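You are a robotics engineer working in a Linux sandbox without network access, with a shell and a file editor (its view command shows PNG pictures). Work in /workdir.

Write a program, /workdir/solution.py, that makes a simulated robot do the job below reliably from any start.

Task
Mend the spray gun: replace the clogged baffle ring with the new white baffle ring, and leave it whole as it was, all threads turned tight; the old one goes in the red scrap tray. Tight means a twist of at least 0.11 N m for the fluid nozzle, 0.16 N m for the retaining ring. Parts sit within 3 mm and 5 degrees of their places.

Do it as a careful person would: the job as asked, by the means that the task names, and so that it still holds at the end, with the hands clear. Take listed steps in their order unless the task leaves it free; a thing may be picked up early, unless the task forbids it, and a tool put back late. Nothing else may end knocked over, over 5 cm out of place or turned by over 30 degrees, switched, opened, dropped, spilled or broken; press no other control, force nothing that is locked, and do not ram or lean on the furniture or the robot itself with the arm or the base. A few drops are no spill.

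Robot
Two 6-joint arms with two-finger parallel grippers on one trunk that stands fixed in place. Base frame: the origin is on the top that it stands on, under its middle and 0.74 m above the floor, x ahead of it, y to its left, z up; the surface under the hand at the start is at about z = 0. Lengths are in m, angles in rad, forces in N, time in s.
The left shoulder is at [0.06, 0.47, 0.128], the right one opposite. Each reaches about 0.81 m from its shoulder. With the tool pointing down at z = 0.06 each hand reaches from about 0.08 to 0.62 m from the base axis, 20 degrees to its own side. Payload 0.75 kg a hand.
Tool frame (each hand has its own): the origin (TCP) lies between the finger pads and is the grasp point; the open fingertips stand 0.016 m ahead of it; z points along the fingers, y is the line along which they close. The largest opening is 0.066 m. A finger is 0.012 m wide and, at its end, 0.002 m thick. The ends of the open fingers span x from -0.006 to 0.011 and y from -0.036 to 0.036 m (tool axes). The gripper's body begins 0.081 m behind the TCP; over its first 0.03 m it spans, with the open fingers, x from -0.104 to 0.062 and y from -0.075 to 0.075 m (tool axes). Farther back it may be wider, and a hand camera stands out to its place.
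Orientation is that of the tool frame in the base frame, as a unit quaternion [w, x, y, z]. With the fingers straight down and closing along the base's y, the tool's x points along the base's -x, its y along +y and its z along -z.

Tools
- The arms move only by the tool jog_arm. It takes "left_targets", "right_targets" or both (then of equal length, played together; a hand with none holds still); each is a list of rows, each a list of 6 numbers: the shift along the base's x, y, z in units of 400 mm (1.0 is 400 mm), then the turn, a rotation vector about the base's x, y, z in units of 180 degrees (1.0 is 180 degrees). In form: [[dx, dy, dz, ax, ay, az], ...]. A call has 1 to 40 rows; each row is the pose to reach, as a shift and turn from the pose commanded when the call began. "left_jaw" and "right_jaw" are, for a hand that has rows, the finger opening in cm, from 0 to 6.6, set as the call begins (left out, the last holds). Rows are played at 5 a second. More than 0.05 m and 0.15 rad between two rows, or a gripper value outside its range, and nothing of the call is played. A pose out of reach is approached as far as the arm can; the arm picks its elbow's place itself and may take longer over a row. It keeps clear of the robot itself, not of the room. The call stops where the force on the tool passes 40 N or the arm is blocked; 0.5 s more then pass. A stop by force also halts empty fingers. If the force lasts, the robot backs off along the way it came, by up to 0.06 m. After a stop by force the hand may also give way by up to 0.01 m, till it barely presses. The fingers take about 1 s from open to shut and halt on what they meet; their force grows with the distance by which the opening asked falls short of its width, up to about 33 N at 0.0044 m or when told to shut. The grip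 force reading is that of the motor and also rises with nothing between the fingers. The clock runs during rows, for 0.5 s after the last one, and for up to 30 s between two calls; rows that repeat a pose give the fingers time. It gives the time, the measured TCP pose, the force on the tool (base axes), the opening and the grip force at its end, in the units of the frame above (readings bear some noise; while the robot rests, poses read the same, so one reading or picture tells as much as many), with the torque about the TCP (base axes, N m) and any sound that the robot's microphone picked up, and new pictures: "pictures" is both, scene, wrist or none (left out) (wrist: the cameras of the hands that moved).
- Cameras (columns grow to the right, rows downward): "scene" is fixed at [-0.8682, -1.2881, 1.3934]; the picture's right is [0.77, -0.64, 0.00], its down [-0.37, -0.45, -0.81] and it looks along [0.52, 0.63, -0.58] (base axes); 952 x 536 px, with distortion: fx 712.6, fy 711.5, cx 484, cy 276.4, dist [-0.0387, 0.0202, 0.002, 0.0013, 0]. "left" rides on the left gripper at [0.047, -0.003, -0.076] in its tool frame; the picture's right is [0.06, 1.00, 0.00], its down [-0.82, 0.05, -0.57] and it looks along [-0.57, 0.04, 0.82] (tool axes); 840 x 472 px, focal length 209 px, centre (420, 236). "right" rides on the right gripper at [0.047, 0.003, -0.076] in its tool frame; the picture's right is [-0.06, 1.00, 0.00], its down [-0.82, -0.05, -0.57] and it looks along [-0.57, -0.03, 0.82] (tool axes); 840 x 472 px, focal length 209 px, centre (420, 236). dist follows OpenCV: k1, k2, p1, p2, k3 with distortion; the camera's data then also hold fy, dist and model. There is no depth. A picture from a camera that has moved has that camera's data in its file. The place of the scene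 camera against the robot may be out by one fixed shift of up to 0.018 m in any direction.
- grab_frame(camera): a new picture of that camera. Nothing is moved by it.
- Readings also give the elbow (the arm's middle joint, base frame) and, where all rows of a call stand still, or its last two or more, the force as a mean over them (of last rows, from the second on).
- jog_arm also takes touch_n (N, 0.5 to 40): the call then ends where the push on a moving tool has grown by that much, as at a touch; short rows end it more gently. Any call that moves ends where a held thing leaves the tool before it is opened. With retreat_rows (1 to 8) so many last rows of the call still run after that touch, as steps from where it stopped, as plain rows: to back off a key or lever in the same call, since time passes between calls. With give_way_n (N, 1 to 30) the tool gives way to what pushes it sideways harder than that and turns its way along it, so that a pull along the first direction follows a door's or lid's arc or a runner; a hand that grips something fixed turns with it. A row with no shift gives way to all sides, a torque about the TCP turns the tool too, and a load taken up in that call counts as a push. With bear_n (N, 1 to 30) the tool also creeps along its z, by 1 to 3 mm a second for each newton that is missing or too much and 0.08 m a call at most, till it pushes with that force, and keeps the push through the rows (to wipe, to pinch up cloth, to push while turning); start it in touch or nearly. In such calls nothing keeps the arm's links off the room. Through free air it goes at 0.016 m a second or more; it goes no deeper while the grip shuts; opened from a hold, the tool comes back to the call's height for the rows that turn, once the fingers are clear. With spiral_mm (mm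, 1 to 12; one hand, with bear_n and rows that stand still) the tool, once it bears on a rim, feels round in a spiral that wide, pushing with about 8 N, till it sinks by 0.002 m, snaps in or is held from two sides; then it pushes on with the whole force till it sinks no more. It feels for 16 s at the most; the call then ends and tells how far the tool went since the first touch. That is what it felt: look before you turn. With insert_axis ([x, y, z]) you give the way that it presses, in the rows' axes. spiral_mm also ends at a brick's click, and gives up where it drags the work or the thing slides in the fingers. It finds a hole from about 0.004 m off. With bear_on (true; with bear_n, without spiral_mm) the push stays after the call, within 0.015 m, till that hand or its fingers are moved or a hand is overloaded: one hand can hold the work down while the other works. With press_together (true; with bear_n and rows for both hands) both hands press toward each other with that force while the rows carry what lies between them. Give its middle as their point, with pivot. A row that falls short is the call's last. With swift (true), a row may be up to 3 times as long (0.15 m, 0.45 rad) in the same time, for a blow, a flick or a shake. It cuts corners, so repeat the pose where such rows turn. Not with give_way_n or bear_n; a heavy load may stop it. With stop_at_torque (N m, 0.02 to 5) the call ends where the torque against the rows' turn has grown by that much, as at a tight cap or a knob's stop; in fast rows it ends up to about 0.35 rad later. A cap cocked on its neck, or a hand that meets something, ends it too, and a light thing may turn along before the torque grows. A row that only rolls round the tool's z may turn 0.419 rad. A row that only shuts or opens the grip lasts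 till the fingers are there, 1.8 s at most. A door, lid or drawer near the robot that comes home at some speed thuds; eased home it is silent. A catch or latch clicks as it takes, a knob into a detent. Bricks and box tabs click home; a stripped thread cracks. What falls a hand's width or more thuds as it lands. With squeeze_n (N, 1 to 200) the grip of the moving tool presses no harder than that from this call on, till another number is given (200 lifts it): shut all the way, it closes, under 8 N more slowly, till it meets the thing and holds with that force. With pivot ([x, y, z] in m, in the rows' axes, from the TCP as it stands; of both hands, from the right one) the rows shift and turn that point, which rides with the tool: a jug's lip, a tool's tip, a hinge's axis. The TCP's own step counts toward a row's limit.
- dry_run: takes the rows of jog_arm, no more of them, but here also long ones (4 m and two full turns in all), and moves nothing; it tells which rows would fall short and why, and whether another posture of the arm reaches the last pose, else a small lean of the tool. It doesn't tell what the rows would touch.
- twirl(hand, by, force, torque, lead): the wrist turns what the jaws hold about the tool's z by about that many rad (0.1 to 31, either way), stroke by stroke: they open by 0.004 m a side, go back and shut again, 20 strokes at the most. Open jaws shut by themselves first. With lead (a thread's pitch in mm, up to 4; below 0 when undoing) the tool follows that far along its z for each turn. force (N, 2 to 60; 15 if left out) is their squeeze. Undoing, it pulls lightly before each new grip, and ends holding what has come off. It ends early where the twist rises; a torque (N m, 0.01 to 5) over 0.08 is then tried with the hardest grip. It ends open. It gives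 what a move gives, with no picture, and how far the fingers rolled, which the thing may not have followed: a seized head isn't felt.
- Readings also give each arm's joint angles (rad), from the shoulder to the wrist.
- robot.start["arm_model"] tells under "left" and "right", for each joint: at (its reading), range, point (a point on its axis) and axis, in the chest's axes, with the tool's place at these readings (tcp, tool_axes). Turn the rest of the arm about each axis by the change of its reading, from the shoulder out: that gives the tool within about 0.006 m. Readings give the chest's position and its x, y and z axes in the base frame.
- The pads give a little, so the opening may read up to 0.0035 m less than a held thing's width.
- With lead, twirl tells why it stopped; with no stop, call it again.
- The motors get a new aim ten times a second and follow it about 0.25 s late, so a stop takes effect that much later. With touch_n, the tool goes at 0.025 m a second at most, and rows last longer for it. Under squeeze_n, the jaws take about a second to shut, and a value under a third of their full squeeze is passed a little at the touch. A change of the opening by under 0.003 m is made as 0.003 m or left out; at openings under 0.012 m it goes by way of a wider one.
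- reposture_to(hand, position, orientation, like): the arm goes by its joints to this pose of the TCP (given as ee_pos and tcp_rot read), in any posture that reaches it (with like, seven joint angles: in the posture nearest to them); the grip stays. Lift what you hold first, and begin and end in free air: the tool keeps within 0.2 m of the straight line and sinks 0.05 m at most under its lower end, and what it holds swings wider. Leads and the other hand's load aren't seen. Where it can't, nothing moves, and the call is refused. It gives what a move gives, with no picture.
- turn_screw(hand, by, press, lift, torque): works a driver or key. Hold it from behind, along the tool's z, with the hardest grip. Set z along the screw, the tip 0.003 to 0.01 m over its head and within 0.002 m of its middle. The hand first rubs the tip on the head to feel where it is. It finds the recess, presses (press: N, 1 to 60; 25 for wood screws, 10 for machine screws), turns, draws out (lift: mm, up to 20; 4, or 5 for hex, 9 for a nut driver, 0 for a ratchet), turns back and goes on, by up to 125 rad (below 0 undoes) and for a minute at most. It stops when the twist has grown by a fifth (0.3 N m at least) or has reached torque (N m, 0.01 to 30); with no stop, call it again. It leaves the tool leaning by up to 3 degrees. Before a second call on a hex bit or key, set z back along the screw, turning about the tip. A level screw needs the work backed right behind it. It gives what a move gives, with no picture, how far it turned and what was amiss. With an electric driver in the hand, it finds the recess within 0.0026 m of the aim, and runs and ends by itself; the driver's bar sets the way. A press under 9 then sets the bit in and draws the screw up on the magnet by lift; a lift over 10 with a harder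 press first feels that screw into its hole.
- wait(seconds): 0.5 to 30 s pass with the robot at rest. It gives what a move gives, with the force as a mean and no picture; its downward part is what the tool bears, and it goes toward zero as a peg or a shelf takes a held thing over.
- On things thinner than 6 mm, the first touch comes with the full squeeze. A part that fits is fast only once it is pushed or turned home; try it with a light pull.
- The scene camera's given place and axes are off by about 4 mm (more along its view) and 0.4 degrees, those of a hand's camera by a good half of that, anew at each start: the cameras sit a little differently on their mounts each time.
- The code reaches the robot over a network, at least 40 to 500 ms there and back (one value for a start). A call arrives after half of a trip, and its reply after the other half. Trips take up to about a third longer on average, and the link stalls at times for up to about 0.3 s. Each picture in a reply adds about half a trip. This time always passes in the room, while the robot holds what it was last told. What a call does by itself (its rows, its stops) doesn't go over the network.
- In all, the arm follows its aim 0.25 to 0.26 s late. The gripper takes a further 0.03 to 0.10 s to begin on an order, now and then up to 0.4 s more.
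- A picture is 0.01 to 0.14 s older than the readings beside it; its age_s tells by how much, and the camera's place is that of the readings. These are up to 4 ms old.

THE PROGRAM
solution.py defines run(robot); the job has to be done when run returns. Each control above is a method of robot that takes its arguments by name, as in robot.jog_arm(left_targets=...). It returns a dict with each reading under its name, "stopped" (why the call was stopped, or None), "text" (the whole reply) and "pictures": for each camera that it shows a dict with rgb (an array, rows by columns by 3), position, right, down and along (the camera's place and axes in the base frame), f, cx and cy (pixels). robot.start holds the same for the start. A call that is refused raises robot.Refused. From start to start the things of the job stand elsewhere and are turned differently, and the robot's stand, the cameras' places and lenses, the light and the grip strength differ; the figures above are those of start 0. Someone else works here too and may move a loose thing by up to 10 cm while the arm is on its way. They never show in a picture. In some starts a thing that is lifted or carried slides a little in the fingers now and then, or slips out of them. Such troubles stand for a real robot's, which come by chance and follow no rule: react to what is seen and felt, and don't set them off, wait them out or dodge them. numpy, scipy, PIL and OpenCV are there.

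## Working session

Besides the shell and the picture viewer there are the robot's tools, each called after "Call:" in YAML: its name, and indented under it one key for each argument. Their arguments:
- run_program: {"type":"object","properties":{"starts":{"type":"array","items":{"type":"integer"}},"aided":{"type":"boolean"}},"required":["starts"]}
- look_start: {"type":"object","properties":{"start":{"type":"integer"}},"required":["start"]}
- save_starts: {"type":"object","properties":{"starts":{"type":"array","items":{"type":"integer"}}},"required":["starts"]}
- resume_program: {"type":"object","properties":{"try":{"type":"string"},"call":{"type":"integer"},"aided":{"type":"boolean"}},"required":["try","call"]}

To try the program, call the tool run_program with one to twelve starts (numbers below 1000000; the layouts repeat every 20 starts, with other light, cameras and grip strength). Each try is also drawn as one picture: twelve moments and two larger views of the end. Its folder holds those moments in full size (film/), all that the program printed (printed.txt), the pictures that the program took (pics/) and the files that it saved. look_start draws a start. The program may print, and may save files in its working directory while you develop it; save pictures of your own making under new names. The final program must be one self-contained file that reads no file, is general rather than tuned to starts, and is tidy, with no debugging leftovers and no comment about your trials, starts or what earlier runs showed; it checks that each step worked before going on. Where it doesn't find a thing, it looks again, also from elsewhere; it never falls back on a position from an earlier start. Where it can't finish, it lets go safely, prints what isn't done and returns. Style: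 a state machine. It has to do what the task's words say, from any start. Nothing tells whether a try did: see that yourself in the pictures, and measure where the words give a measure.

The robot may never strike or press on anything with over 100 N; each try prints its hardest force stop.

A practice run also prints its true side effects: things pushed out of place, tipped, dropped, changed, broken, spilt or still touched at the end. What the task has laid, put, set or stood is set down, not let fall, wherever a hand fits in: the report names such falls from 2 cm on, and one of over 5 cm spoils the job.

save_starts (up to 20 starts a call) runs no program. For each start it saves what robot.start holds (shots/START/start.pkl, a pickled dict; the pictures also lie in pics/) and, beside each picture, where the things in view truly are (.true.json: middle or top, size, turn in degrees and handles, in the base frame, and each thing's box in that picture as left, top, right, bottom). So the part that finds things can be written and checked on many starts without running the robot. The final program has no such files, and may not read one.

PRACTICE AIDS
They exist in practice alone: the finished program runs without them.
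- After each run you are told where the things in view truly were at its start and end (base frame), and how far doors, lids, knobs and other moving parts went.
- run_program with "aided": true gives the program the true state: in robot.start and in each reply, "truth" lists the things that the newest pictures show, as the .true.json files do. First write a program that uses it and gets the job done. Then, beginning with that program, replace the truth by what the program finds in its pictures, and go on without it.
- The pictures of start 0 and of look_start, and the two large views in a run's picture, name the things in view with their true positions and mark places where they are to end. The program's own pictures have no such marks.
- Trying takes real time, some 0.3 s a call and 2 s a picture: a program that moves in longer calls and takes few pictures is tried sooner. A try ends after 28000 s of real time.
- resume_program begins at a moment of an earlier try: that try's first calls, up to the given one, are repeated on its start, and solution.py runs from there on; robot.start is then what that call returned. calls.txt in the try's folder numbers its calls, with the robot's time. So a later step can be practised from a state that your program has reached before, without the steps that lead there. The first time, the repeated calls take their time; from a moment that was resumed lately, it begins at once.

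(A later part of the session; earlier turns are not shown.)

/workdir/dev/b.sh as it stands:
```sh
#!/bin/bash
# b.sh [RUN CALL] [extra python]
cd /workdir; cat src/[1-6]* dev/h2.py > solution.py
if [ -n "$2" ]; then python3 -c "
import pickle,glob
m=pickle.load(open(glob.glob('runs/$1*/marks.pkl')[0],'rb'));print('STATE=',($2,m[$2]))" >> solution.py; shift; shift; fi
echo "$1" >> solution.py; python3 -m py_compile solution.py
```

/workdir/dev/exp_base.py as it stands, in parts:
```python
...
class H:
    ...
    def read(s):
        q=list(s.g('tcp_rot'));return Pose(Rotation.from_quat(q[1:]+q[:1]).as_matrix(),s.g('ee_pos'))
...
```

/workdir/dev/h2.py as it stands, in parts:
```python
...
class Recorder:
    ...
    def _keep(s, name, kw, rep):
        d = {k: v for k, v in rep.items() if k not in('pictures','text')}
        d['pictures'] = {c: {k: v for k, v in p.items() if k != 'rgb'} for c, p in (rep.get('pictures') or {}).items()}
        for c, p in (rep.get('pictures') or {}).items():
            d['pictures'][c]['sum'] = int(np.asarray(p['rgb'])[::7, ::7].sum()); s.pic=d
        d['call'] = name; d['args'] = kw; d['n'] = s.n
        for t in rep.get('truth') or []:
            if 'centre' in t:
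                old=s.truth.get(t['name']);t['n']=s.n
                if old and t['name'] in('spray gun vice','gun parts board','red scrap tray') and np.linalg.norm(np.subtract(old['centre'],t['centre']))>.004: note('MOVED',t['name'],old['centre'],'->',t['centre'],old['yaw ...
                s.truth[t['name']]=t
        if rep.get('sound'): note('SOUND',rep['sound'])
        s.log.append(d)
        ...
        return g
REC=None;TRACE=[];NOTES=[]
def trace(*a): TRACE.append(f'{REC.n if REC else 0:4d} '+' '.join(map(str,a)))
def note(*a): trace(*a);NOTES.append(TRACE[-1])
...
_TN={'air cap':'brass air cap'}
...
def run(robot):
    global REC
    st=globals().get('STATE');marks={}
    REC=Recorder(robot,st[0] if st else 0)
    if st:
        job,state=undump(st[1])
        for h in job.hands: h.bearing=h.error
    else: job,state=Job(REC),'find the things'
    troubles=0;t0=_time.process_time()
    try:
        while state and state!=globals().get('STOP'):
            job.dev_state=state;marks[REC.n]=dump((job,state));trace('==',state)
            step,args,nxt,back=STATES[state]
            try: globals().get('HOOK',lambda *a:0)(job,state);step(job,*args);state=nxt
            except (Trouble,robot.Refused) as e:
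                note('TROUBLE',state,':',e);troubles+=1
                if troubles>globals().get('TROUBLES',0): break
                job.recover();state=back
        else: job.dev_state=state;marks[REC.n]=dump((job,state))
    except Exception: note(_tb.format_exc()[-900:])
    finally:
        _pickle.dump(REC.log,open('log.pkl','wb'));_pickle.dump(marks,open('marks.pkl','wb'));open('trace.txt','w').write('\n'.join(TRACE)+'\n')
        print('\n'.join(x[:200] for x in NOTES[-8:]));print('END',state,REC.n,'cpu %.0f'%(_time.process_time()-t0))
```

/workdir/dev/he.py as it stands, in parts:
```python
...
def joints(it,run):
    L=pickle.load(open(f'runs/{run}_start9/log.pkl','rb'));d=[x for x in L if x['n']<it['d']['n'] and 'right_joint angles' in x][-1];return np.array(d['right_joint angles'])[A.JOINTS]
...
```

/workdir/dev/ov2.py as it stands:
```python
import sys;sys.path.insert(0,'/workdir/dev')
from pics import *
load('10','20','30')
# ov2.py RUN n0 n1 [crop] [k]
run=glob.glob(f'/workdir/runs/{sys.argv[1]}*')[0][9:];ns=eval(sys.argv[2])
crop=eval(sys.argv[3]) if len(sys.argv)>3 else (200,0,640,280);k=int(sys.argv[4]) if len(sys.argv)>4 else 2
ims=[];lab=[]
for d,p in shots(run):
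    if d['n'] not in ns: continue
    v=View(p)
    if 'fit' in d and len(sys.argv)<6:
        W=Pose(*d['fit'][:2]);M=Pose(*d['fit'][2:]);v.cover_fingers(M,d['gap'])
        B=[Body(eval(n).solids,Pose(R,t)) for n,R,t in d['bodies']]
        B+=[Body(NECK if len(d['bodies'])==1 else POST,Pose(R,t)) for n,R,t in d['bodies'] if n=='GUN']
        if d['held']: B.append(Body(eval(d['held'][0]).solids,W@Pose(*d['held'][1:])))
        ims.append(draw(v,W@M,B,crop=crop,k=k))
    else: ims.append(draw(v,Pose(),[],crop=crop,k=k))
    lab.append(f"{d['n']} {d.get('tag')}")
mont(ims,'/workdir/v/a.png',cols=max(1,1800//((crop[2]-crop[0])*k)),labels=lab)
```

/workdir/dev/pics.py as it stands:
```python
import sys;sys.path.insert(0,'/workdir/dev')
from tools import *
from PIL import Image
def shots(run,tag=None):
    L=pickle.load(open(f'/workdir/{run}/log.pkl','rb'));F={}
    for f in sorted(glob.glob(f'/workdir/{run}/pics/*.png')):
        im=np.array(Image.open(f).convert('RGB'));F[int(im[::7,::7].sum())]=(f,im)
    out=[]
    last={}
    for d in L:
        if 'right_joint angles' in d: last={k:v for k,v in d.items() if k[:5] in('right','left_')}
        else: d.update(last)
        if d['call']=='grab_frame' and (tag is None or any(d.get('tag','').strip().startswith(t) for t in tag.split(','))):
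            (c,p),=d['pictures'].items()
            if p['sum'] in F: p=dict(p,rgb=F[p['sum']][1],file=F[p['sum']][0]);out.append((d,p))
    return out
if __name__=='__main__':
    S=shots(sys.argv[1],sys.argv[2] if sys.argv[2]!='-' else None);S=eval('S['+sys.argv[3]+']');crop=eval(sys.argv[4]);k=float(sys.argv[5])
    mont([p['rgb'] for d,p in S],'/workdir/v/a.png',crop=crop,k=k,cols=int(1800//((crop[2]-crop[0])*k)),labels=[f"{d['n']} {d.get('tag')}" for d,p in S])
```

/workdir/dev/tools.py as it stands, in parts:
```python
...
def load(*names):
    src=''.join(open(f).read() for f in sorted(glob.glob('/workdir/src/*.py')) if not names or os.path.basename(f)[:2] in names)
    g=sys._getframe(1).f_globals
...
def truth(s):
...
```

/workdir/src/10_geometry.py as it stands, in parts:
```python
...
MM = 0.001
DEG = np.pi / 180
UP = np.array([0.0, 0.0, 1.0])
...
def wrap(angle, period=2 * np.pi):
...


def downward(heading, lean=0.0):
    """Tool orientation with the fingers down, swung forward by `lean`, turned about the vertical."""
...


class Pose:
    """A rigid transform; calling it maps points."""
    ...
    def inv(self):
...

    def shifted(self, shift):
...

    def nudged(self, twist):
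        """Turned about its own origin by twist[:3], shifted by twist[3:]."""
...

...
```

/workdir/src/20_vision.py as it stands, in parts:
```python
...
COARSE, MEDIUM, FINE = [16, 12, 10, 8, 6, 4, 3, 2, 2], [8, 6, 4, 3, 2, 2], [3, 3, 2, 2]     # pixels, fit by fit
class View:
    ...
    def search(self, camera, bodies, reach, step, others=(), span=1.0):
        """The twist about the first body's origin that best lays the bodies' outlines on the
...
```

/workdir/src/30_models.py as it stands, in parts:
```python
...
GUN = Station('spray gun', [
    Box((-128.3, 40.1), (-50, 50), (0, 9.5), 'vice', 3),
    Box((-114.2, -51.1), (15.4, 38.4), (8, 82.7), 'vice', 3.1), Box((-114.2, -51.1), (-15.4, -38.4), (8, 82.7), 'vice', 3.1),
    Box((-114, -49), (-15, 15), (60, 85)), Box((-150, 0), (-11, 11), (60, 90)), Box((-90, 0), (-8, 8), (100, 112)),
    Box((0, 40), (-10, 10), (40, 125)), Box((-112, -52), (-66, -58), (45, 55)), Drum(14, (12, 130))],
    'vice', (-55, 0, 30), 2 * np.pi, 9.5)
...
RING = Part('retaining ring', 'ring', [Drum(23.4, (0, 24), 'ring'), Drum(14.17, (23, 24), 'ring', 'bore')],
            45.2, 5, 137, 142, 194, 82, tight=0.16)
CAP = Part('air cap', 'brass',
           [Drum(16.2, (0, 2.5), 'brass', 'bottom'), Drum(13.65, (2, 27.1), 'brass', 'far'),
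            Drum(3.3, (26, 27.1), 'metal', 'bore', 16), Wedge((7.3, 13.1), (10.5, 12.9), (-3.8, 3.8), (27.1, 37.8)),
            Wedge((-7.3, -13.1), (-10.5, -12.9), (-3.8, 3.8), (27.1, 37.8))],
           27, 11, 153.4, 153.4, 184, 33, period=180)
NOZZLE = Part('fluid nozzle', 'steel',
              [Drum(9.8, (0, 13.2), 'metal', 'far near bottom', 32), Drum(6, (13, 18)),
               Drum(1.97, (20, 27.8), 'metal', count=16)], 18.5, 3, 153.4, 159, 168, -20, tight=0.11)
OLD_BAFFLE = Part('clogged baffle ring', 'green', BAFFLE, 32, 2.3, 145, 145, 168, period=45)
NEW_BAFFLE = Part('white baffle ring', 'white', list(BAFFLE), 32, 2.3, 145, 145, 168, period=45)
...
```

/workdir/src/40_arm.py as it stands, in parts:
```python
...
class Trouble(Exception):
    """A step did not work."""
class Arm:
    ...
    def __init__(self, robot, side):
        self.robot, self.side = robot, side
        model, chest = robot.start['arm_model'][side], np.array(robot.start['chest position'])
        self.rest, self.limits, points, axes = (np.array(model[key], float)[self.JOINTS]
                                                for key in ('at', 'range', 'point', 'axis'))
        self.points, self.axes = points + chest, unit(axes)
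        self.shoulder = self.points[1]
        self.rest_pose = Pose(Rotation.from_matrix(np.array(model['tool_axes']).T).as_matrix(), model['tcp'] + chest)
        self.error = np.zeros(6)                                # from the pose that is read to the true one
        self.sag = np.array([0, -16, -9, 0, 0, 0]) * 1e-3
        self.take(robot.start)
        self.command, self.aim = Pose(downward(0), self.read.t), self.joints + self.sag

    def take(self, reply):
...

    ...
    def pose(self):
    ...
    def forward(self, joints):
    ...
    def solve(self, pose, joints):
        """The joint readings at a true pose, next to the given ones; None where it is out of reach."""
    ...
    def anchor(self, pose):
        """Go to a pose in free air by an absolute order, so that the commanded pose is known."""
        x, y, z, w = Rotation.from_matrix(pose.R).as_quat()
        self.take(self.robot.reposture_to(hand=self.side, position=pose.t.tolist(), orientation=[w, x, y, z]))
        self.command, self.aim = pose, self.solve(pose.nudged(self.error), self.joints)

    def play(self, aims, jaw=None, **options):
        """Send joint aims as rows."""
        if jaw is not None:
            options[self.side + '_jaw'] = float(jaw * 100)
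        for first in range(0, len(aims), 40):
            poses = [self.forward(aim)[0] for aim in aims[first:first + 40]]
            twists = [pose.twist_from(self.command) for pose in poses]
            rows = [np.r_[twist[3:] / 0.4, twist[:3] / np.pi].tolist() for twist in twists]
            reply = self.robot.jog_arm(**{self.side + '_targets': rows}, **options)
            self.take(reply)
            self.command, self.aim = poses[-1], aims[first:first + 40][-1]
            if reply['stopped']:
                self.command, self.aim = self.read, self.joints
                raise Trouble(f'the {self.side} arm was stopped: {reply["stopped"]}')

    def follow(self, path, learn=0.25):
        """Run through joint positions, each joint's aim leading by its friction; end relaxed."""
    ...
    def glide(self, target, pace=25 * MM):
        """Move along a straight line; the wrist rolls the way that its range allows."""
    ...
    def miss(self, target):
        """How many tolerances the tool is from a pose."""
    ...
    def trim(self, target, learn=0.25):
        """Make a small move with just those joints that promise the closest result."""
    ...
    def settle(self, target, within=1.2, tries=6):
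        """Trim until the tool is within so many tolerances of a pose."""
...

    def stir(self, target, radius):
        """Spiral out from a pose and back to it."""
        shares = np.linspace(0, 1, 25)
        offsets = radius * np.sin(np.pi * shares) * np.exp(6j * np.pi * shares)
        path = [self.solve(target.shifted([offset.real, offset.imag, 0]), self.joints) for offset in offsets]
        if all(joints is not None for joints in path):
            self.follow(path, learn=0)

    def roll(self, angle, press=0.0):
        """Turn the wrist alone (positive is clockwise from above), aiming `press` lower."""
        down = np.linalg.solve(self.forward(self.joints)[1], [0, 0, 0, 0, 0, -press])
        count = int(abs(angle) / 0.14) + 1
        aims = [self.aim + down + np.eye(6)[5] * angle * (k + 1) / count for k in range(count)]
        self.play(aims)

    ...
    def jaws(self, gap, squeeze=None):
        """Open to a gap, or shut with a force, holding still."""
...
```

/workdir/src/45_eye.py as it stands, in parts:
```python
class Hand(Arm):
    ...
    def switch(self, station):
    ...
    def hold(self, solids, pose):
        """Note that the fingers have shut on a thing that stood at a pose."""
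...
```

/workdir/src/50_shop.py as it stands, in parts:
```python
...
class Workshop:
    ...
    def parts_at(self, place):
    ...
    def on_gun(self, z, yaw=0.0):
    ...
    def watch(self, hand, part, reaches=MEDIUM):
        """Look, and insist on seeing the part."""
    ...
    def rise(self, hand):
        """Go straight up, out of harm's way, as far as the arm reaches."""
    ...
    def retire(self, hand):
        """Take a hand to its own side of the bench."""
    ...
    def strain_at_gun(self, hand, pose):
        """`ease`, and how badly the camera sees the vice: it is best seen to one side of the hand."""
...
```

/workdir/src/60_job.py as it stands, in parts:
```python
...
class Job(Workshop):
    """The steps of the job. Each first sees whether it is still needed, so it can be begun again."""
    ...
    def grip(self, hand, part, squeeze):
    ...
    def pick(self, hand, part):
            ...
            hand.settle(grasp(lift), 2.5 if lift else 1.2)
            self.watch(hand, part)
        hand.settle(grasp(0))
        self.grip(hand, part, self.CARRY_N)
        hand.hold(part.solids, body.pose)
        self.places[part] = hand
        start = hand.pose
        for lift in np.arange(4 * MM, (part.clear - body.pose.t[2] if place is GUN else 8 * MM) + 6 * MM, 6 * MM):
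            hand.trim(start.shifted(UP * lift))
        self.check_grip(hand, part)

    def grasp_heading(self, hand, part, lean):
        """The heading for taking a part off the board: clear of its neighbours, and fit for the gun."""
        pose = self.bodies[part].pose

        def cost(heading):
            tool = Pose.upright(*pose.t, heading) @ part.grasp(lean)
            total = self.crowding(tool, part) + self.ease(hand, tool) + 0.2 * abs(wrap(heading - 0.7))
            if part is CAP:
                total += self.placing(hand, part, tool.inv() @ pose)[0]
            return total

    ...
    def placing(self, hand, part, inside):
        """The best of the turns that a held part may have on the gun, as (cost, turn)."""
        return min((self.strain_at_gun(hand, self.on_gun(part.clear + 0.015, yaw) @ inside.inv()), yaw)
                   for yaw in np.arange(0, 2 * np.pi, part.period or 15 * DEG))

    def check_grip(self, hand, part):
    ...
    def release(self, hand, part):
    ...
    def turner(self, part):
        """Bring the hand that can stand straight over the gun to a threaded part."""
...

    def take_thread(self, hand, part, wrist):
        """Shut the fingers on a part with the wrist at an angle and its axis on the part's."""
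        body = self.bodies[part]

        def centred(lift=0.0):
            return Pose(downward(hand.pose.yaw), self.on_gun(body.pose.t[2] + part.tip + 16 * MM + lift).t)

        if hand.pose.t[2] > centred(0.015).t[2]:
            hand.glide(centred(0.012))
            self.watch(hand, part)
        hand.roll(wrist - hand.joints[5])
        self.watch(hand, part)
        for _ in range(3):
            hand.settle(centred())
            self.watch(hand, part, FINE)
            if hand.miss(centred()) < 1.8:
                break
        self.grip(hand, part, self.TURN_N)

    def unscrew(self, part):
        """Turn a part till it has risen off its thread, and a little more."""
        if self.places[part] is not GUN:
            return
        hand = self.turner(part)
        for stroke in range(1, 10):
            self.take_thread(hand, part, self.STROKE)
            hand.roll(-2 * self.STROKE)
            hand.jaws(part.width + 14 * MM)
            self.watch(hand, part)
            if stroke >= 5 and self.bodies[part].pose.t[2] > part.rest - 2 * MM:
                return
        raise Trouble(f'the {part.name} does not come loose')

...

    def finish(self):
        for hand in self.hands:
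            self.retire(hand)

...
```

```bash
cd /workdir && python3 - <<'E'
p='src/40_arm.py';s=open(p).read()
old=s[s.index("    def stir("):s.index("    def roll(")]
new='''    def stir(self, target, radius):
        """Spiral out from a pose, and back to it the other way round."""
        shares = np.linspace(0.15, 1, 13)
        offsets = radius * np.sqrt(shares) * np.exp(3.5j * np.pi * shares)
        path = [self.solve(target.shifted([offset.real, offset.imag, 0]), self.joints)
                for offset in [*offsets, *offsets[-2::-1], 0]]
        if all(joints is not None for joints in path):
            self.follow(path, learn=0)

'''
s=s.replace(old,new)
s=s.replace('''        self.take(robot.start)
''','''        self.adrift = True                                      # whether the commanded pose is in doubt
        self.take(robot.start)
''')
s=s.replace('''        self.command, self.aim = pose, self.solve(pose.nudged(self.error), self.joints)
''','''        self.command, self.aim, self.adrift = pose, self.solve(pose.nudged(self.error), self.joints), False
''')
s=s.replace("self.command, self.aim = self.read, self.joints\n","self.command, self.aim, self.adrift = self.forward(self.joints + self.sag)[0], self.joints + self.sag, True\n")
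open(p,'w').write(s)

p='src/60_job.py';s=open(p).read()
s=s.replace('''            hand.trim(start.shifted(UP * lift))
        self.check_grip(hand, part)
''','''            hand.trim(start.shifted(UP * lift))
            if hand.pose.t[2] < start.t[2] + lift - 10 * MM:
                self.release(hand, part)
                raise Trouble(f'the {part.name} is stuck')
        self.check_grip(hand, part)
''')
s=s.replace('''            if part is CAP:
                total += self.placing''','''            if part.period:
                total += self.placing''')
s=s.replace('''        return min((self.strain_at_gun(hand, self.on_gun(part.clear + 0.015, yaw) @ inside.inv()), yaw)
                   for yaw in np.arange(0, 2 * np.pi, part.period or 15 * DEG))''','''        return min((self.strain_at_gun(hand, self.on_gun(part.clear + 0.015, yaw) @ inside.inv())
                    + bool(part.period and yaw), yaw) for yaw in np.arange(0, 2 * np.pi, part.period or 15 * DEG))''')
old=s[s.index("    def finish(self):"):]
new='''    def askew(self, part):
        return wrap(self.bodies[part].pose.yaw - self.bodies[GUN].pose.yaw, part.period)

    def align(self, part):
        """Turn a part that lies loose on the gun till it stands as the head had it."""
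        hand = self.left if self.left.station is GUN else self.right
        for _ in range(5):
            self.watch(hand, part)
            if abs(self.askew(part)) < 2 * DEG:
                return
            tips = part.home + part.tip
            if self.places[RING] is GUN:
                tips = self.bodies[RING].pose.t[2] + RING.height + 4 * MM
            hand = self.turner(RING if self.places[RING] is GUN else part)
            self.take_hold(hand, part, tips, np.clip(hand.joints[5], -2.4, 2.4))
            hand.roll(self.askew(part))
            hand.jaws(RING.width + 14 * MM)
        raise Trouble(f'the {part.name} does not stay straight')

    def loosen(self, part):
        hand = self.turner(part)
        self.take_thread(hand, part, self.STROKE)
        hand.roll(-np.pi)
        hand.jaws(part.width + 14 * MM)

    def check_cap(self):
        self.watch(self.turner(RING), CAP)
        if abs(self.askew(CAP)) > 4 * DEG:
            raise Trouble(f'the {CAP.name} has turned along with the ring')

    def finish(self):
        for hand in self.hands:
            self.retire(hand)

    def recover(self):
        """Get the hands free, and note what they no longer hold."""
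        for hand in self.hands:
            hand.play([hand.aim])
            for part in self.parts_at(hand):
                if abs(hand.gap - part.width) > 4 * MM:
                    self.places[part] = hand.held = None
            if not hand.held:
                hand.jaws(min(0.066, hand.gap + 14 * MM))
            self.rise(hand)
            if hand.adrift:
                hand.anchor(hand.read)
            hand.switch(None)


# name: (step, its arguments, the next state, the state to go back to after trouble)
STATES = {
    'find the things': (Job.survey, (), 'unscrew the ring', 'find the things'),
    'unscrew the ring': (Job.unscrew, (RING,), 'take off the ring', 'unscrew the ring'),
    'take off the ring': (Job.park, (RING,), 'take off the cap', 'unscrew the ring'),
    'take off the cap': (Job.park, (CAP,), 'unscrew the nozzle', 'take off the cap'),
    'unscrew the nozzle': (Job.unscrew, (NOZZLE,), 'take off the nozzle', 'unscrew the nozzle'),
    'take off the nozzle': (Job.park, (NOZZLE,), 'scrap the old baffle', 'unscrew the nozzle'),
    'scrap the old baffle': (Job.scrap, (OLD_BAFFLE,), 'fit the new baffle', 'scrap the old baffle'),
    'fit the new baffle': (Job.fit, (NEW_BAFFLE,), 'align the new baffle', 'fit the new baffle'),
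    'align the new baffle': (Job.align, (NEW_BAFFLE,), 'fit the nozzle', 'fit the new baffle'),
    'fit the nozzle': (Job.fit, (NOZZLE,), 'tighten the nozzle', 'fit the nozzle'),
    'tighten the nozzle': (Job.tighten, (NOZZLE,), 'fit the cap', 'fit the nozzle'),
    'fit the cap': (Job.fit, (CAP,), 'fit the ring', 'fit the cap'),
    'fit the ring': (Job.fit, (RING,), 'align the cap', 'fit the ring'),
    'align the cap': (Job.align, (CAP,), 'tighten the ring', 'fit the ring'),
    'tighten the ring': (Job.tighten, (RING,), 'check the cap', 'fit the ring'),
    'check the cap': (Job.check_cap, (), 'clear the hands', 'loosen the ring'),
    'loosen the ring': (Job.loosen, (RING,), 'align the cap', 'loosen the ring'),
    'clear the hands': (Job.finish, (), None, 'clear the hands'),
}
'''
s=s.replace(old,new)
old=s[s.index("    def take_thread("):s.index("    def unscrew(")]
new='''    def take_hold(self, hand, part, tips, wrist):
        """Shut the fingers on a part on the gun, with their tips at a height, the wrist at an angle
        and the wrist's axis on the gun's."""
        def centred(lift=0.0):
            return Pose(downward(hand.pose.yaw), self.on_gun(tips + 16 * MM + lift).t)

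        if hand.pose.t[2] > centred(0.015).t[2]:
            hand.glide(centred(0.012))
            self.watch(hand, part)
        hand.roll(wrist - hand.joints[5])
        self.watch(hand, part)
        for _ in range(3):
            hand.settle(centred())
            self.watch(hand, part, FINE)
            if hand.miss(centred()) < 1.8:
                break
        self.grip(hand, part, self.TURN_N)

    def take_thread(self, hand, part, wrist):
        self.take_hold(hand, part, self.bodies[part].pose.t[2] + part.tip, wrist)

'''
s=s.replace(old,new)
s=s.replace('''        hand = self.left if self.left.station is GUN else self.right
        for _ in range(5):''','''        hand = next((hand for hand in self.hands if hand.station is GUN), None) or self.turner(part)
        for _ in range(5):''')
open(p,'w').write(s)

p='dev/h2.py';s=open(p).read()
old=s[s.index("                if old and t['name'] in("):s.index("                s.truth[t['name']]=t")]
new='''                if old and JOB and name=='grab_frame':
                    part=next((p for p in JOB.places if _TN.get(p.name,p.name)==t['name']),None);w=JOB.places.get(part);t['w']=id(w)
                    if not isinstance(w,Hand) and old.get('w',id(w))==id(w) and (np.linalg.norm(np.subtract(old['centre'],t['centre']))>.005 or abs(t['tilt']-old['tilt'])>8): note('MOVED',t['name'],old['centre'],'->',t['centre'],old['yaw'],t['yaw'],'tilt',t['tilt'],'since',old['n'])
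                    if isinstance(w,Hand) and w.held and np.linalg.norm((w.pose@w.held.pose)([0,0,part.height/2])-t['centre'])>.03: note('SLIPPED',t['name'],t['centre'],'tilt',t['tilt'])
'''
s=s.replace(old,new).replace("REC=None;","REC=JOB=None;").replace("    global REC\n","    global REC,JOB\n").replace("    troubles=0;","    JOB=job;troubles=0;").replace("for h in job.hands: h.bearing=h.error","for h in job.hands: h.bearing=h.error;h.adrift=False")
s=s.replace("        if rep.get('sound'): note('SOUND',rep['sound'])","        if rep.get('sound') and 'none' not in str(rep['sound']).lower(): note('SOUND',rep['sound'])")
s=s.replace("NOTES[-8:]","NOTES[:4]+NOTES[4:][-3:]")
open(p,'w').write(s)
E
dev/b.sh 'TROUBLES=2'
```

```text
(no output)
```

Call:
run_program:
  starts: [0,3,4,6]
  aided: true

```text
start 0: the program ran to its end; ended at 779 s after 356 calls; force stops 0; side effects: none; picture: runs/029_start0/film.png
truly, at the start (base frame, m): spray gun vice middle [0.284, -0.025, 0.083], turned -116.0 degrees; white baffle ring middle [0.305, -0.216, 0.019], turned -106.0 degrees; brass air cap middle [0.266, -0.077, 0.173], turned -116.0 degrees; fluid nozzle middle [0.266, -0.077, 0.167], turned -116.0 degrees; retaining ring middle [0.266, -0.077, 0.149], turned -116.0 degrees; red scrap tray inside top [0.231, 0.232, 0.004], turned -95.0 degrees; gun parts board middle [0.266, -0.282, 0.011], turned -106.0 degrees; spray gun leaflet middle [0.531, -0.085, 0.133], turned -92.0 degrees; red scrap tray middle [0.231, 0.232, 0.014], turned -95.0 degrees
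truly, at the end (base frame, m): spray gun vice middle [0.284, -0.025, 0.083], turned -116.0 degrees; white baffle ring middle [0.305, -0.216, 0.019], turned -106.0 degrees; brass air cap middle [0.257, -0.315, 0.027], turned 166.0 degrees; fluid nozzle middle [0.271, -0.263, 0.022], turned -29.0 degrees; retaining ring middle [0.25, -0.362, 0.02], turned 177.0 degrees; clogged baffle ring middle [0.266, -0.078, 0.15], turned -116.0 degrees; red scrap tray inside top [0.231, 0.232, 0.004], turned -95.0 degrees; gun parts board middle [0.266, -0.282, 0.011], turned -106.0 degrees; spray gun leaflet middle [0.531, -0.085, 0.133], turned -92.0 degrees; red scrap tray middle [0.231, 0.232, 0.014], turned -95.0 degrees; first print browser page middle [0.313, -0.742, 0.553], turned to -44.0 degrees (shut -55.0, open 55.0)
truly, parts that move: first print browser page turns from -55 (shut) to 55 (open) degrees: -44 at the start, -44 to -44 on the way, -44 at the end
  14 r look16 False rel[  0.3  -1.1 121. ] h1 BOA73/73 NEW0/112 | ring[-75.   20.   14.5] y0.0 true [ 305. -216.] z14 y-106 t0
 255 TROUBLE unscrew the nozzle : the fluid nozzle does not come loose
 356 843, in sight
    pose = hand.locate(hand.view(), station, known)
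                       ~~~~~~~~~^^
  File "solution.py", line 742, in view
    view = View(self.robot.grab_frame(camera=self.side
END scrap the old baffle 356 cpu 22

start 3: the program ran to its end; ended at 3 s after 3 calls; force stops 0; side effects: none; picture: runs/029_start3/film.png
truly, at the start (base frame, m): spray gun vice middle [0.232, 0.079, 0.083], turned -111.0 degrees; white baffle ring middle [0.255, -0.173, 0.019], turned -81.0 degrees; brass air cap middle [0.218, 0.025, 0.173], turned -111.0 degrees; fluid nozzle middle [0.218, 0.025, 0.167], turned -111.0 degrees; retaining ring middle [0.218, 0.025, 0.149], turned -111.0 degrees; red scrap tray inside top [0.219, 0.304, 0.004], turned -120.0 degrees; first print browser page middle [0.313, -0.692, 0.553], turned to -44.0 degrees (shut -55.0, open 55.0); red scrap tray middle [0.219, 0.304, 0.014], turned -120.0 degrees; second print browser page middle [0.296, -0.757, 0.553], turned to -36.0 degrees (shut -55.0, open 55.0); spray gun leaflet middle [0.483, -0.053, 0.133], turned -82.0 degrees; gun parts board middle [0.247, -0.251, 0.011], turned -81.0 degrees
truly, at the end (base frame, m): spray gun vice middle [0.232, 0.079, 0.083], turned -111.0 degrees; white baffle ring middle [0.255, -0.173, 0.019], turned -81.0 degrees; brass air cap middle [0.218, 0.025, 0.173], turned -111.0 degrees; fluid nozzle middle [0.218, 0.025, 0.167], turned -111.0 degrees; retaining ring middle [0.218, 0.025, 0.149], turned -111.0 degrees; red scrap tray inside top [0.219, 0.304, 0.004], turned -120.0 degrees; first print browser page middle [0.313, -0.692, 0.553], turned to -44.0 degrees (shut -55.0, open 55.0); red scrap tray middle [0.219, 0.304, 0.014], turned -120.0 degrees; second print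 browser page middle [0.296, -0.757, 0.553], turned to -36.0 degrees (shut -55.0, open 55.0); spray gun leaflet middle [0.483, -0.053, 0.133], turned -82.0 degrees; gun parts board middle [0.247, -0.251, 0.011], turned -81.0 degrees
truly, parts that move: first print browser page turns from -55 (shut) to 55 (open) degrees: -44 at the start, -44 to -44 on the way, -44 at the end; second print browser page turns from -55 (shut) to 55 (open) degrees: -36 at the start, -36 to -36 on the way, -36 at the end
   3 
               ~~~~~~~~~~~~~~^^
  File "solution.py", line 751, in calibrate
    view = self.view()
  File "solution.py", line 742, in view
    view = View(self.robot.grab_frame(camera=self.side
END find the things 3 cpu 0

start 4: the program ran to its end; ended at 657 s after 347 calls; force stops 0; side effects: none; picture: runs/029_start4/film.png
truly, at the start (base frame, m): spray gun vice middle [0.19, 0.004, 0.083], turned -85.0 degrees; white baffle ring middle [0.267, -0.162, 0.019], turned -73.0 degrees; brass air cap middle [0.201, -0.05, 0.173], turned -85.0 degrees; fluid nozzle middle [0.201, -0.05, 0.167], turned -85.0 degrees; retaining ring middle [0.201, -0.05, 0.149], turned -85.0 degrees; red scrap tray inside top [0.229, 0.269, 0.004], turned -67.0 degrees; gun parts board middle [0.269, -0.24, 0.011], turned -73.0 degrees; red scrap tray middle [0.229, 0.269, 0.014], turned -67.0 degrees; spray gun leaflet middle [0.511, -0.049, 0.133], turned -84.0 degrees
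truly, at the end (base frame, m): spray gun vice middle [0.19, 0.003, 0.083], turned -85.0 degrees; white baffle ring middle [0.202, -0.05, 0.15], turned -85.0 degrees; brass air cap middle [0.279, -0.271, 0.027], turned 16.0 degrees; fluid nozzle middle [0.293, -0.213, 0.022], turned 26.0 degrees; retaining ring middle [0.296, -0.315, 0.02], turned 177.0 degrees; clogged baffle ring middle [0.229, 0.269, 0.009], turned -31.0 degrees; red scrap tray inside top [0.229, 0.269, 0.004], turned -67.0 degrees; gun parts board middle [0.269, -0.24, 0.011], turned -73.0 degrees; spray gun leaflet middle [0.511, -0.049, 0.133], turned -84.0 degrees; red scrap tray middle [0.229, 0.269, 0.014], turned -67.0 degrees
  14 r look16 False rel[  0.6   0.1 120.3] h0 BOA69/69 NEW7/111 | ring[-75.   20.   14.5] y0.0 true [ 267. -162.] z14 y-73 t0
 324 r look16 False rel[-23.2   0.8  86.3] h76 BOA46/46 NOZ4/62 | nozzle[-20.    0.2   7.9] true [ 293. -213.] z8 y26 t0
 325 r look16 False rel[-23.1   1.   86.5] h76 BOA46/46 NOZ2/62 | nozzle[-20.    0.2   7.9] true [ 293. -213.] z8 y26 t0
 325 TROUBLE fit the nozzle : the fluid nozzle is not where it was
 346 r look16 False rel[-23.5   3.3  85.5] h75 BOA43/43 NOZ3/62 | nozzle[-20.    0.2   7.9] true [ 293. -213.] z8 y26 t0
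 347 r look16 False rel[-23.3   2.7  85.5] h75 BOA43/43 NOZ5/62 | nozzle[-20.    0.2   7.9] true [ 293. -213.] z8 y26 t0
 347 TROUBLE fit the nozzle : the fluid nozzle is not where it was
END fit the nozzle 347 cpu 25

start 6: the program ran to its end; ended at 37 s after 19 calls; force stops 0; side effects: none; picture: runs/029_start6/film.png
truly, at the start (base frame, m): spray gun vice middle [0.27, 0.071, 0.083], turned -104.0 degrees; white baffle ring middle [0.322, -0.11, 0.019], turned -104.0 degrees; brass air cap middle [0.264, 0.016, 0.173], turned -104.0 degrees; fluid nozzle middle [0.264, 0.016, 0.167], turned -104.0 degrees; retaining ring middle [0.264, 0.016, 0.149], turned -104.0 degrees; red scrap tray inside top [0.264, 0.339, 0.004], turned -72.0 degrees; spray gun leaflet middle [0.517, 0.127, 0.133], turned -81.0 degrees; gun parts board middle [0.285, -0.178, 0.011], turned -104.0 degrees; red scrap tray middle [0.264, 0.339, 0.014], turned -72.0 degrees
truly, at the end (base frame, m): spray gun vice middle [0.27, 0.071, 0.083], turned -104.0 degrees; white baffle ring middle [0.322, -0.11, 0.019], turned -104.0 degrees; brass air cap middle [0.264, 0.016, 0.173], turned -104.0 degrees; fluid nozzle middle [0.264, 0.016, 0.167], turned -104.0 degrees; retaining ring middle [0.264, 0.016, 0.149], turned -104.0 degrees; red scrap tray inside top [0.264, 0.339, 0.004], turned -72.0 degrees; gun parts board middle [0.285, -0.178, 0.011], turned -104.0 degrees; spray gun leaflet middle [0.517, 0.127, 0.133], turned -81.0 degrees; first print browser page middle [0.363, -0.642, 0.553], turned to -44.0 degrees (shut -55.0, open 55.0); second print browser page middle [0.346, -0.707, 0.553], turned to -36.0 degrees (shut -55.0, open 55.0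); red scrap tray middle [0.264, 0.339, 0.014], turned -72.0 degrees
truly, parts that move: first print browser page turns from -55 (shut) to 55 (open) degrees: -44 at the start, -44 to -44 on the way, -44 at the end; second print browser page turns from -55 (shut) to 55 (open) degrees: -36 at the start, -36 to -36 on the way, -36 at the end
  14 r look16 False rel[ -0.    1.1 119.6] h-0 BOA71/71 NEW0/111 | ring[-75.   20.   14.5] y0.0 true [ 322. -110.] z14 y-104 t0
  19 843, in sight
    pose = hand.locate(hand.view(), station, known)
                       ~~~~~~~~~^^
  File "solution.py", line 742, in view
    view = View(self.robot.grab_frame(camera=self.side
END unscrew the ring 19 cpu 2
```

```bash
cd /workdir && sed -i "s/if old and JOB and name=='grab_frame':/if old and JOB and name=='grab_frame' and 'tilt' in t:/" dev/h2.py && grep -n "look8" runs/029_start0/trace.txt | grep nozzle | cut -c1-170 | sed 's/rel\[[^]]*\] //' | head -24; grep -B3 -A3 "^ 32[0-4]" runs/029_start4/trace.txt | cut -c1-200; grep "nozzle\[" runs/029_start4/trace.txt | tail -7 | head -3| cut -c1-200; python3 dev/ov2.py 029_start4 '[324,325]' '(320,100,520,260)' 3
```

```text
61: 156 r look8 True h150 GUN55/88 OLD33/50 NOZ32/59 | nozzle[  0.1   0.1 152.9] true [266. -78.] z154 y-116 t0
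62: 158 r look8 True h-86 GUN43/62 OLD46/56 NOZ28/59 | nozzle[  0.1  -0.  152.2] true [266. -78.] z154 y-116 t0
67: 175 r look8 True h-148 GUN45/64 OLD41/43 NOZ42/56 | nozzle[ -0.   -0.1 153.8] true [266. -78.] z155 y-178 t0
68: 177 r look8 True h-87 GUN45/63 OLD36/43 NOZ32/56 | nozzle[  0.1  -0.  153.5] true [266. -78.] z155 y-178 t0
71: 188 r look8 True h-149 GUN41/64 OLD41/43 NOZ38/56 | nozzle[ -0.   -0.1 155. ] true [266. -78.] z156 y119 t0
72: 190 r look8 True h-87 GUN45/61 OLD34/45 NOZ36/57 | nozzle[  0.1  -0.1 154.8] true [266. -78.] z156 y119 t0
75: 195 r look8 True h-149 GUN42/64 OLD39/42 NOZ42/56 | nozzle[  0.   -0.1 156.2] true [266. -78.] z158 y51 t0
76: 197 r look8 True h-87 GUN43/61 OLD35/44 NOZ38/57 | nozzle[  0.1  -0.1 156.1] true [266. -78.] z158 y51 t0
79: 204 r look8 True h-149 GUN43/65 OLD40/41 NOZ41/56 | nozzle[ -0.   -0.1 156.9] true [266. -77.] z158 y-12 t0
80: 206 r look8 True h-87 GUN43/60 OLD37/44 NOZ38/57 | nozzle[  0.    0.  156.6] true [266. -77.] z158 y-12 t0
85: 216 r look8 True h-149 GUN41/64 OLD41/44 NOZ38/56 | nozzle[ -0.   -0.  156.8] true [266. -78.] z158 y-75 t0
86: 218 r look8 True h-87 GUN41/61 OLD38/45 NOZ35/58 | nozzle[  0.    0.1 156.5] true [266. -78.] z158 y-75 t0
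91: 227 r look8 True h-149 GUN45/65 OLD40/43 NOZ41/57 | nozzle[ -0.   -0.1 156.9] true [266. -78.] z158 y-136 t0
92: 229 r look8 True h-88 GUN43/62 OLD36/45 NOZ32/56 | nozzle[  0.1  -0.  156.6] true [266. -78.] z158 y-136 t0
97: 236 r look8 True h-150 GUN42/64 OLD42/46 NOZ38/57 | nozzle[ -0.1  -0.1 156.8] true [266. -77.] z158 y163 t0
98: 238 r look8 True h-87 GUN42/61 OLD39/47 NOZ38/57 | nozzle[  0.    0.  156.3] true [266. -77.] z158 y163 t0
103: 246 r look8 True h-149 GUN44/64 OLD40/43 NOZ40/57 | nozzle[ -0.1  -0.2 157. ] true [266. -77.] z158 y100 t0
104: 248 r look8 True h-87 GUN43/62 OLD36/44 NOZ36/56 | nozzle[  0.1  -0.1 156.3] true [266. -77.] z158 y100 t0
109: 255 r look8 True h-149 GUN43/65 OLD41/44 NOZ43/57 | nozzle[  0.   -0.1 156.9] true [266. -78.] z158 y38 t0
114: 266 r look8 True h150 GUN52/87 OLD34/50 NOZ33/59 | nozzle[  0.1   0.1 156.9] true [266. -78.] z158 y38 t0
115: 268 r look8 True h-86 GUN46/63 OLD45/52 NOZ31/59 | nozzle[ -0.   -0.  156.5] true [266. -78.] z158 y38 t0
118: 278 r look8 True h-148 GUN42/67 OLD41/47 NOZ41/57 | nozzle[  0.2  -0.1 157.3] true [266. -78.] z158 y-24 t0
119: 280 r look8 True h-87 GUN46/63 OLD41/49 NOZ37/57 | nozzle[  0.2  -0.1 157. ] true [266. -78.] z158 y-24 t0
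122: 285 r look8 True h-149 GUN43/67 OLD43/46 NOZ40/58 | nozzle[ -0.1  -0.2 156.7] true [266. -77.] z158 y-86 t0
 317 == align the new baffle
 318 r look8 True rel[ -2.9   2.4 165.3] h49 GUN50/69 NEC12/16 NEW96/100 | ring[ -0.4  -0.1 146. ] y0.0 true [202. -50.] z145 y-85 t0
 318 == fit the nozzle
 321 r sight parts board True [ 267.  -237.5] -73 err[-1.4 -0.7  0.   0.   0.  -0. ] rel[-17.7   1.  201. ] h74 
 324 r look16 False rel[-23.2   0.8  86.3] h76 BOA46/46 NOZ4/62 | nozzle[-20.    0.2   7.9] true [ 293. -213.] z8 y26 t0
 325 r look16 False rel[-23.1   1.   86.5] h76 BOA46/46 NOZ2/62 | nozzle[-20.    0.2   7.9] true [ 293. -213.] z8 y26 t0
 325 TROUBLE fit the nozzle : the fluid nozzle is not where it was
 330 == fit the nozzle
 221 r look8 True rel[-23.2   3.   70. ] h71 BOA42/42 NOZ39/61 | nozzle[-20.    0.2   7.9] true [ 263. -220.] z8 y25 t0
 324 r look16 False rel[-23.2   0.8  86.3] h76 BOA46/46 NOZ4/62 | nozzle[-20.    0.2   7.9] true [ 293. -213.] z8 y26 t0
 325 r look16 False rel[-23.1   1.   86.5] h76 BOA46/46 NOZ2/62 | nozzle[-20.    0.2   7.9] true [ 293. -213.] z8 y26 t0
```

View /workdir/v/a.png

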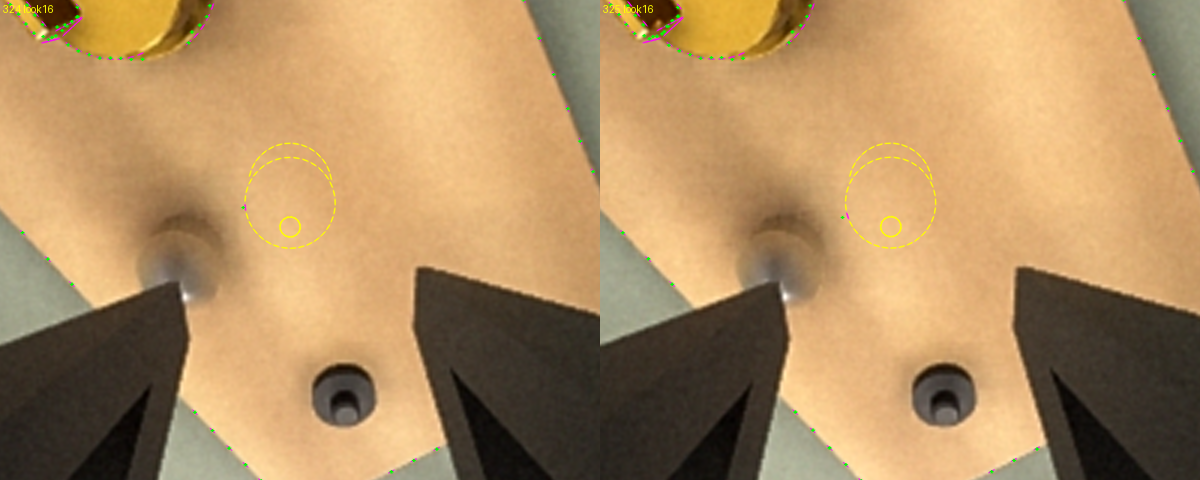

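```bash
cd /workdir && cat > dev/tl.py <<'E'
import pickle,sys,glob,numpy as np
L=pickle.load(open(glob.glob(f'/workdir/runs/{sys.argv[1]}*/log.pkl')[0],'rb'));last=None;n0=int(sys.argv[3]) if len(sys.argv)>3 else 0;n1=int(sys.argv[4]) if len(sys.argv)>4 else 1e9
for d in L:
    if 'right_ee_pos' in d: P=d['right_ee_pos'],d['left_ee_pos'],d['right_finger_gap']
    for t in d.get('truth') or []:
        if sys.argv[2] in t['name'] and 'centre' in t and n0<=d['n']<=n1:
            k=(t['centre'],t['yaw'],t.get('tilt'))
            if k!=last: print(d['n'],d['call'][:4],k,P[0],P[2],'prev',prev if last else '')
            last=k;prev=d['n']
E
python3 dev/tl.py 029_start4 nozzle 215; grep "^ 2[12][0-9]\|==" runs/029_start4/trace.txt | cut -c1-180 | tail -12
```

```text
215 jog_ ([0.263, -0.221, 0.03], 24.0, 2) [0.2629, -0.2177, 0.0363] 0.0184 prev 
216 jog_ ([0.262, -0.22, 0.026], 24.0, 2) [0.2617, -0.2167, 0.032] 0.0184 prev 215
217 grab ([0.262, -0.22, 0.026], 24.0, 3) [0.2617, -0.2167, 0.032] 0.0184 prev 216
218 jog_ ([0.263, -0.22, 0.022], 25.0, 1) [0.2627, -0.2171, 0.0281] 0.0184 prev 217
219 jog_ ([0.263, -0.22, 0.022], 25.0, 0) [0.2627, -0.217, 0.0282] 0.0324 prev 218
323 jog_ ([0.293, -0.213, 0.022], 26.0, 0) [0.2609, -0.2163, 0.0862] 0.0349 prev 322
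 212 r look16  rel[-22.    3.4  86.8] h71 BOA43/43 | held[-19.5   1.3  67.2] tl[0.5 0.5] in[ 2.8  0.  19.7] 37/42 true [ 264. -221.] z67 y25 t1
 214 r look8  rel[-23.1   1.4  40.9] h71 BOA34/34 | held[-20.6  -0.5  20.4] tl[-0.6  0.8] in[ 2.6  0.  20.6] 30/41 true [ 262. -220.] z21 y24 t2
 217 r look3  rel[-23.2   1.2  32. ] h71 BOA29/30 | held[-19.8  -1.4  12.1] tl[-2.2  2.3] in[ 3.5 -0.  20.1] 23/41 true [ 262. -220.] z12 y24 t3
 221 r look8 True rel[-23.2   3.   70. ] h71 BOA42/42 NOZ39/61 | nozzle[-20.    0.2   7.9] true [ 263. -220.] z8 y25 t0
 221 == scrap the old baffle
 225 l sight spray gun True [203.9 -51.6] -84 err[-0.2 -3.7  0.1  0.   0.  -1.8] rel[ -1.9  -7.  210. ] h150 
 227 l look16 True rel[  2.   -2.9 211.7] h150 GUN59/77 NEC13/16 OLD100/106 | ring[ -0.2  -0.  143.6] y-0.2 true [202. -51.] z145 y-85 t0
 257 == fit the new baffle
 317 == align the new baffle
 318 == fit the nozzle
 330 == fit the nozzle
 341 == fit the nozzle
```

```bash
cd /workdir && cat > dev/zb.py <<'E'
import re,sys,glob,numpy as np,collections
for pat in sys.argv[1:]:
  for f in sorted(glob.glob(f'/workdir/runs/{pat}*/trace.txt')):
    B=collections.defaultdict(list)
    for l in open(f):
        m=re.search(r' ([lr]) look\d+ True rel\[.*?\] h(-?\d+) GUN.*\| (\w+)\[\s*(\S+)\s+(\S+)\s+(\S+?)\s*\].* z(\d+) ',l)
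        if m: B[m[1]+m[3]+('B' if m[3]=='ring' and 'RIN' not in l else '')].append(float(m[6])-int(m[7]))
    print(f.split('/')[-2],{k:f'{np.mean(v):.1f}±{np.std(v):.1f}' for k,v in B.items()})
E
python3 dev/zb.py 023 024 025 026 028 029; grep -h "held" runs/029_start4/trace.txt | sed -n 12,50p | cut -c1-190 | sed 's/rel\[[^]]*\] //'
```

```text
023_start9 {'rring': '-0.6±0.3', 'rcap': '-1.3±0.1', 'rnozzle': '-0.4±0.6', 'lringB': '0.1±0.9'}
024_start9 {}
025_start9 {'lringB': '-1.0±0.1', 'rringB': '-0.2±0.0'}
026_start9 {'rnozzle': '-1.1±0.5', 'rcap': '-1.5±0.0'}
028_start9 {'rring': '-1.4±0.3'}
029_start0 {'rring': '-0.6±0.4', 'rcap': '-1.0±0.1', 'rnozzle': '-1.4±0.3'}
029_start3 {}
029_start4 {'rring': '-0.7±0.3', 'rcap': '-1.2±0.6', 'rnozzle': '-1.3±0.3', 'lringB': '-0.8±0.4', 'rringB': '1.0±0.0'}
029_start6 {}
 217 r look3  h71 BOA29/30 | held[-19.8  -1.4  12.1] tl[-2.2  2.3] in[ 3.5 -0.  20.1] 23/41 true [ 262. -220.] z12 y24 t3
 246 l sight scrap tray True [225.  266.3] 116 err[ 0.8 -2.7 -0.   0.   0.   1.2] h-155  | held[-10.1  -8.5 187.2] tl[0.8 0. ] in[ 0.4 -0.  19.5] 108/111 true [243. 26
 248 l look16  h-157 TRA43/47 | held[-4.6  1.6 62.6] tl[-0.1  0.6] in[ 0.4 -0.  19.6] 109/110 true [230. 264.] z64 y-33 t1
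 250 l look8  h-156 TRA39/43 | held[-0.3  0.1 19.9] tl[ 0.1 -0.3] in[ 0.5 -0.  19.5] 107/109 true [230. 269.] z21 y-33 t1
 253 l look3  h-156 TRA38/42 | held[-0.3  1.   7. ] tl[-1.  -0.4] in[ 0.4 -0.  19.9] 106/109 true [229. 268.] z8 y-32 t2
 289 r sight spray gun True [199.  -50.6] -85 err[-1.  -0.7  0.   0.   0.  -1.5] h50  | held[  3.    5.  189.7] tl[-0.5  0.7] in[ 3.1 -0.  19.3] 100/102 true [206. -54
 290 r look16  h50 GUN47/69 NEC24/25 | held[  3.1   4.2 190.3] tl[-0.4  0.4] in[ 3.1 -0.  19.3] 100/102 true [206. -54.] z190 y-84 t0
 297 r look8  h49 GUN48/69 NEC16/20 | held[  1.1   0.3 172.3] tl[-0.3 -0.2] in[ 3.  -0.  19.3] 97/102 true [202. -52.] z173 y-85 t0
 299 r look3  h49 GUN46/69 NEC16/19 | held[  0.4   0.1 168.8] tl[-0.6  0.1] in[ 3.  -0.  19.4] 99/102 true [202. -51.] z169 y-85 t0
 301 r look3  h49 GUN48/69 NEC15/19 | held[  0.4   0.2 166.2] tl[-0.9  0.2] in[ 3.  -0.  19.4] 99/102 true [202. -51.] z166 y-85 t1
 303 r look3  h49 GUN47/68 NEC14/18 | held[  0.6   0.2 164.5] tl[-1.2  0.3] in[ 3.  -0.  19.5] 100/102 true [202. -51.] z165 y-85 t1
 305 r look3  h49 GUN47/68 NEC13/19 | held[ -0.3   0.3 158.9] tl[-0.1 -0.1] in[ 3.  -0.  19.3] 101/102 true [202. -50.] z159 y-85 t0
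 307 r look3  h49 GUN45/64 NEC14/18 | held[ -0.1   0.2 155.6] tl[-0.6  0.1] in[ 3.1 -0.  19.3] 102/102 true [202. -50.] z156 y-85 t0
 309 r look3  h49 GUN44/63 NEC14/17 | held[ -0.2   0.4 152.8] tl[-0.9  0.1] in[ 3.  -0.1 19.4] 96/102 true [202. -50.] z153 y-85 t1
 311 r look3  h49 GUN45/64 NEC11/14 | held[ -0.    0.1 146.7] tl[-0.4  0. ] in[ 3.  -0.  19.4] 89/101 true [202. -51.] z147 y-85 t0
 313 r look3  h49 GUN46/64 NEC2/3 | held[  0.1  -0.  145.3] tl[-0.7  0.1] in[ 3.  -0.  19.3] 90/102 true [202. -51.] z145 y-85 t0
 315 r look3  h49 GUN46/64 NEC8/12 | held[ -0.5   0.1 144.8] tl[0.1 0. ] in[ 3.  -0.  19.4] 89/102 true [202. -50.] z145 y-85 t0
```

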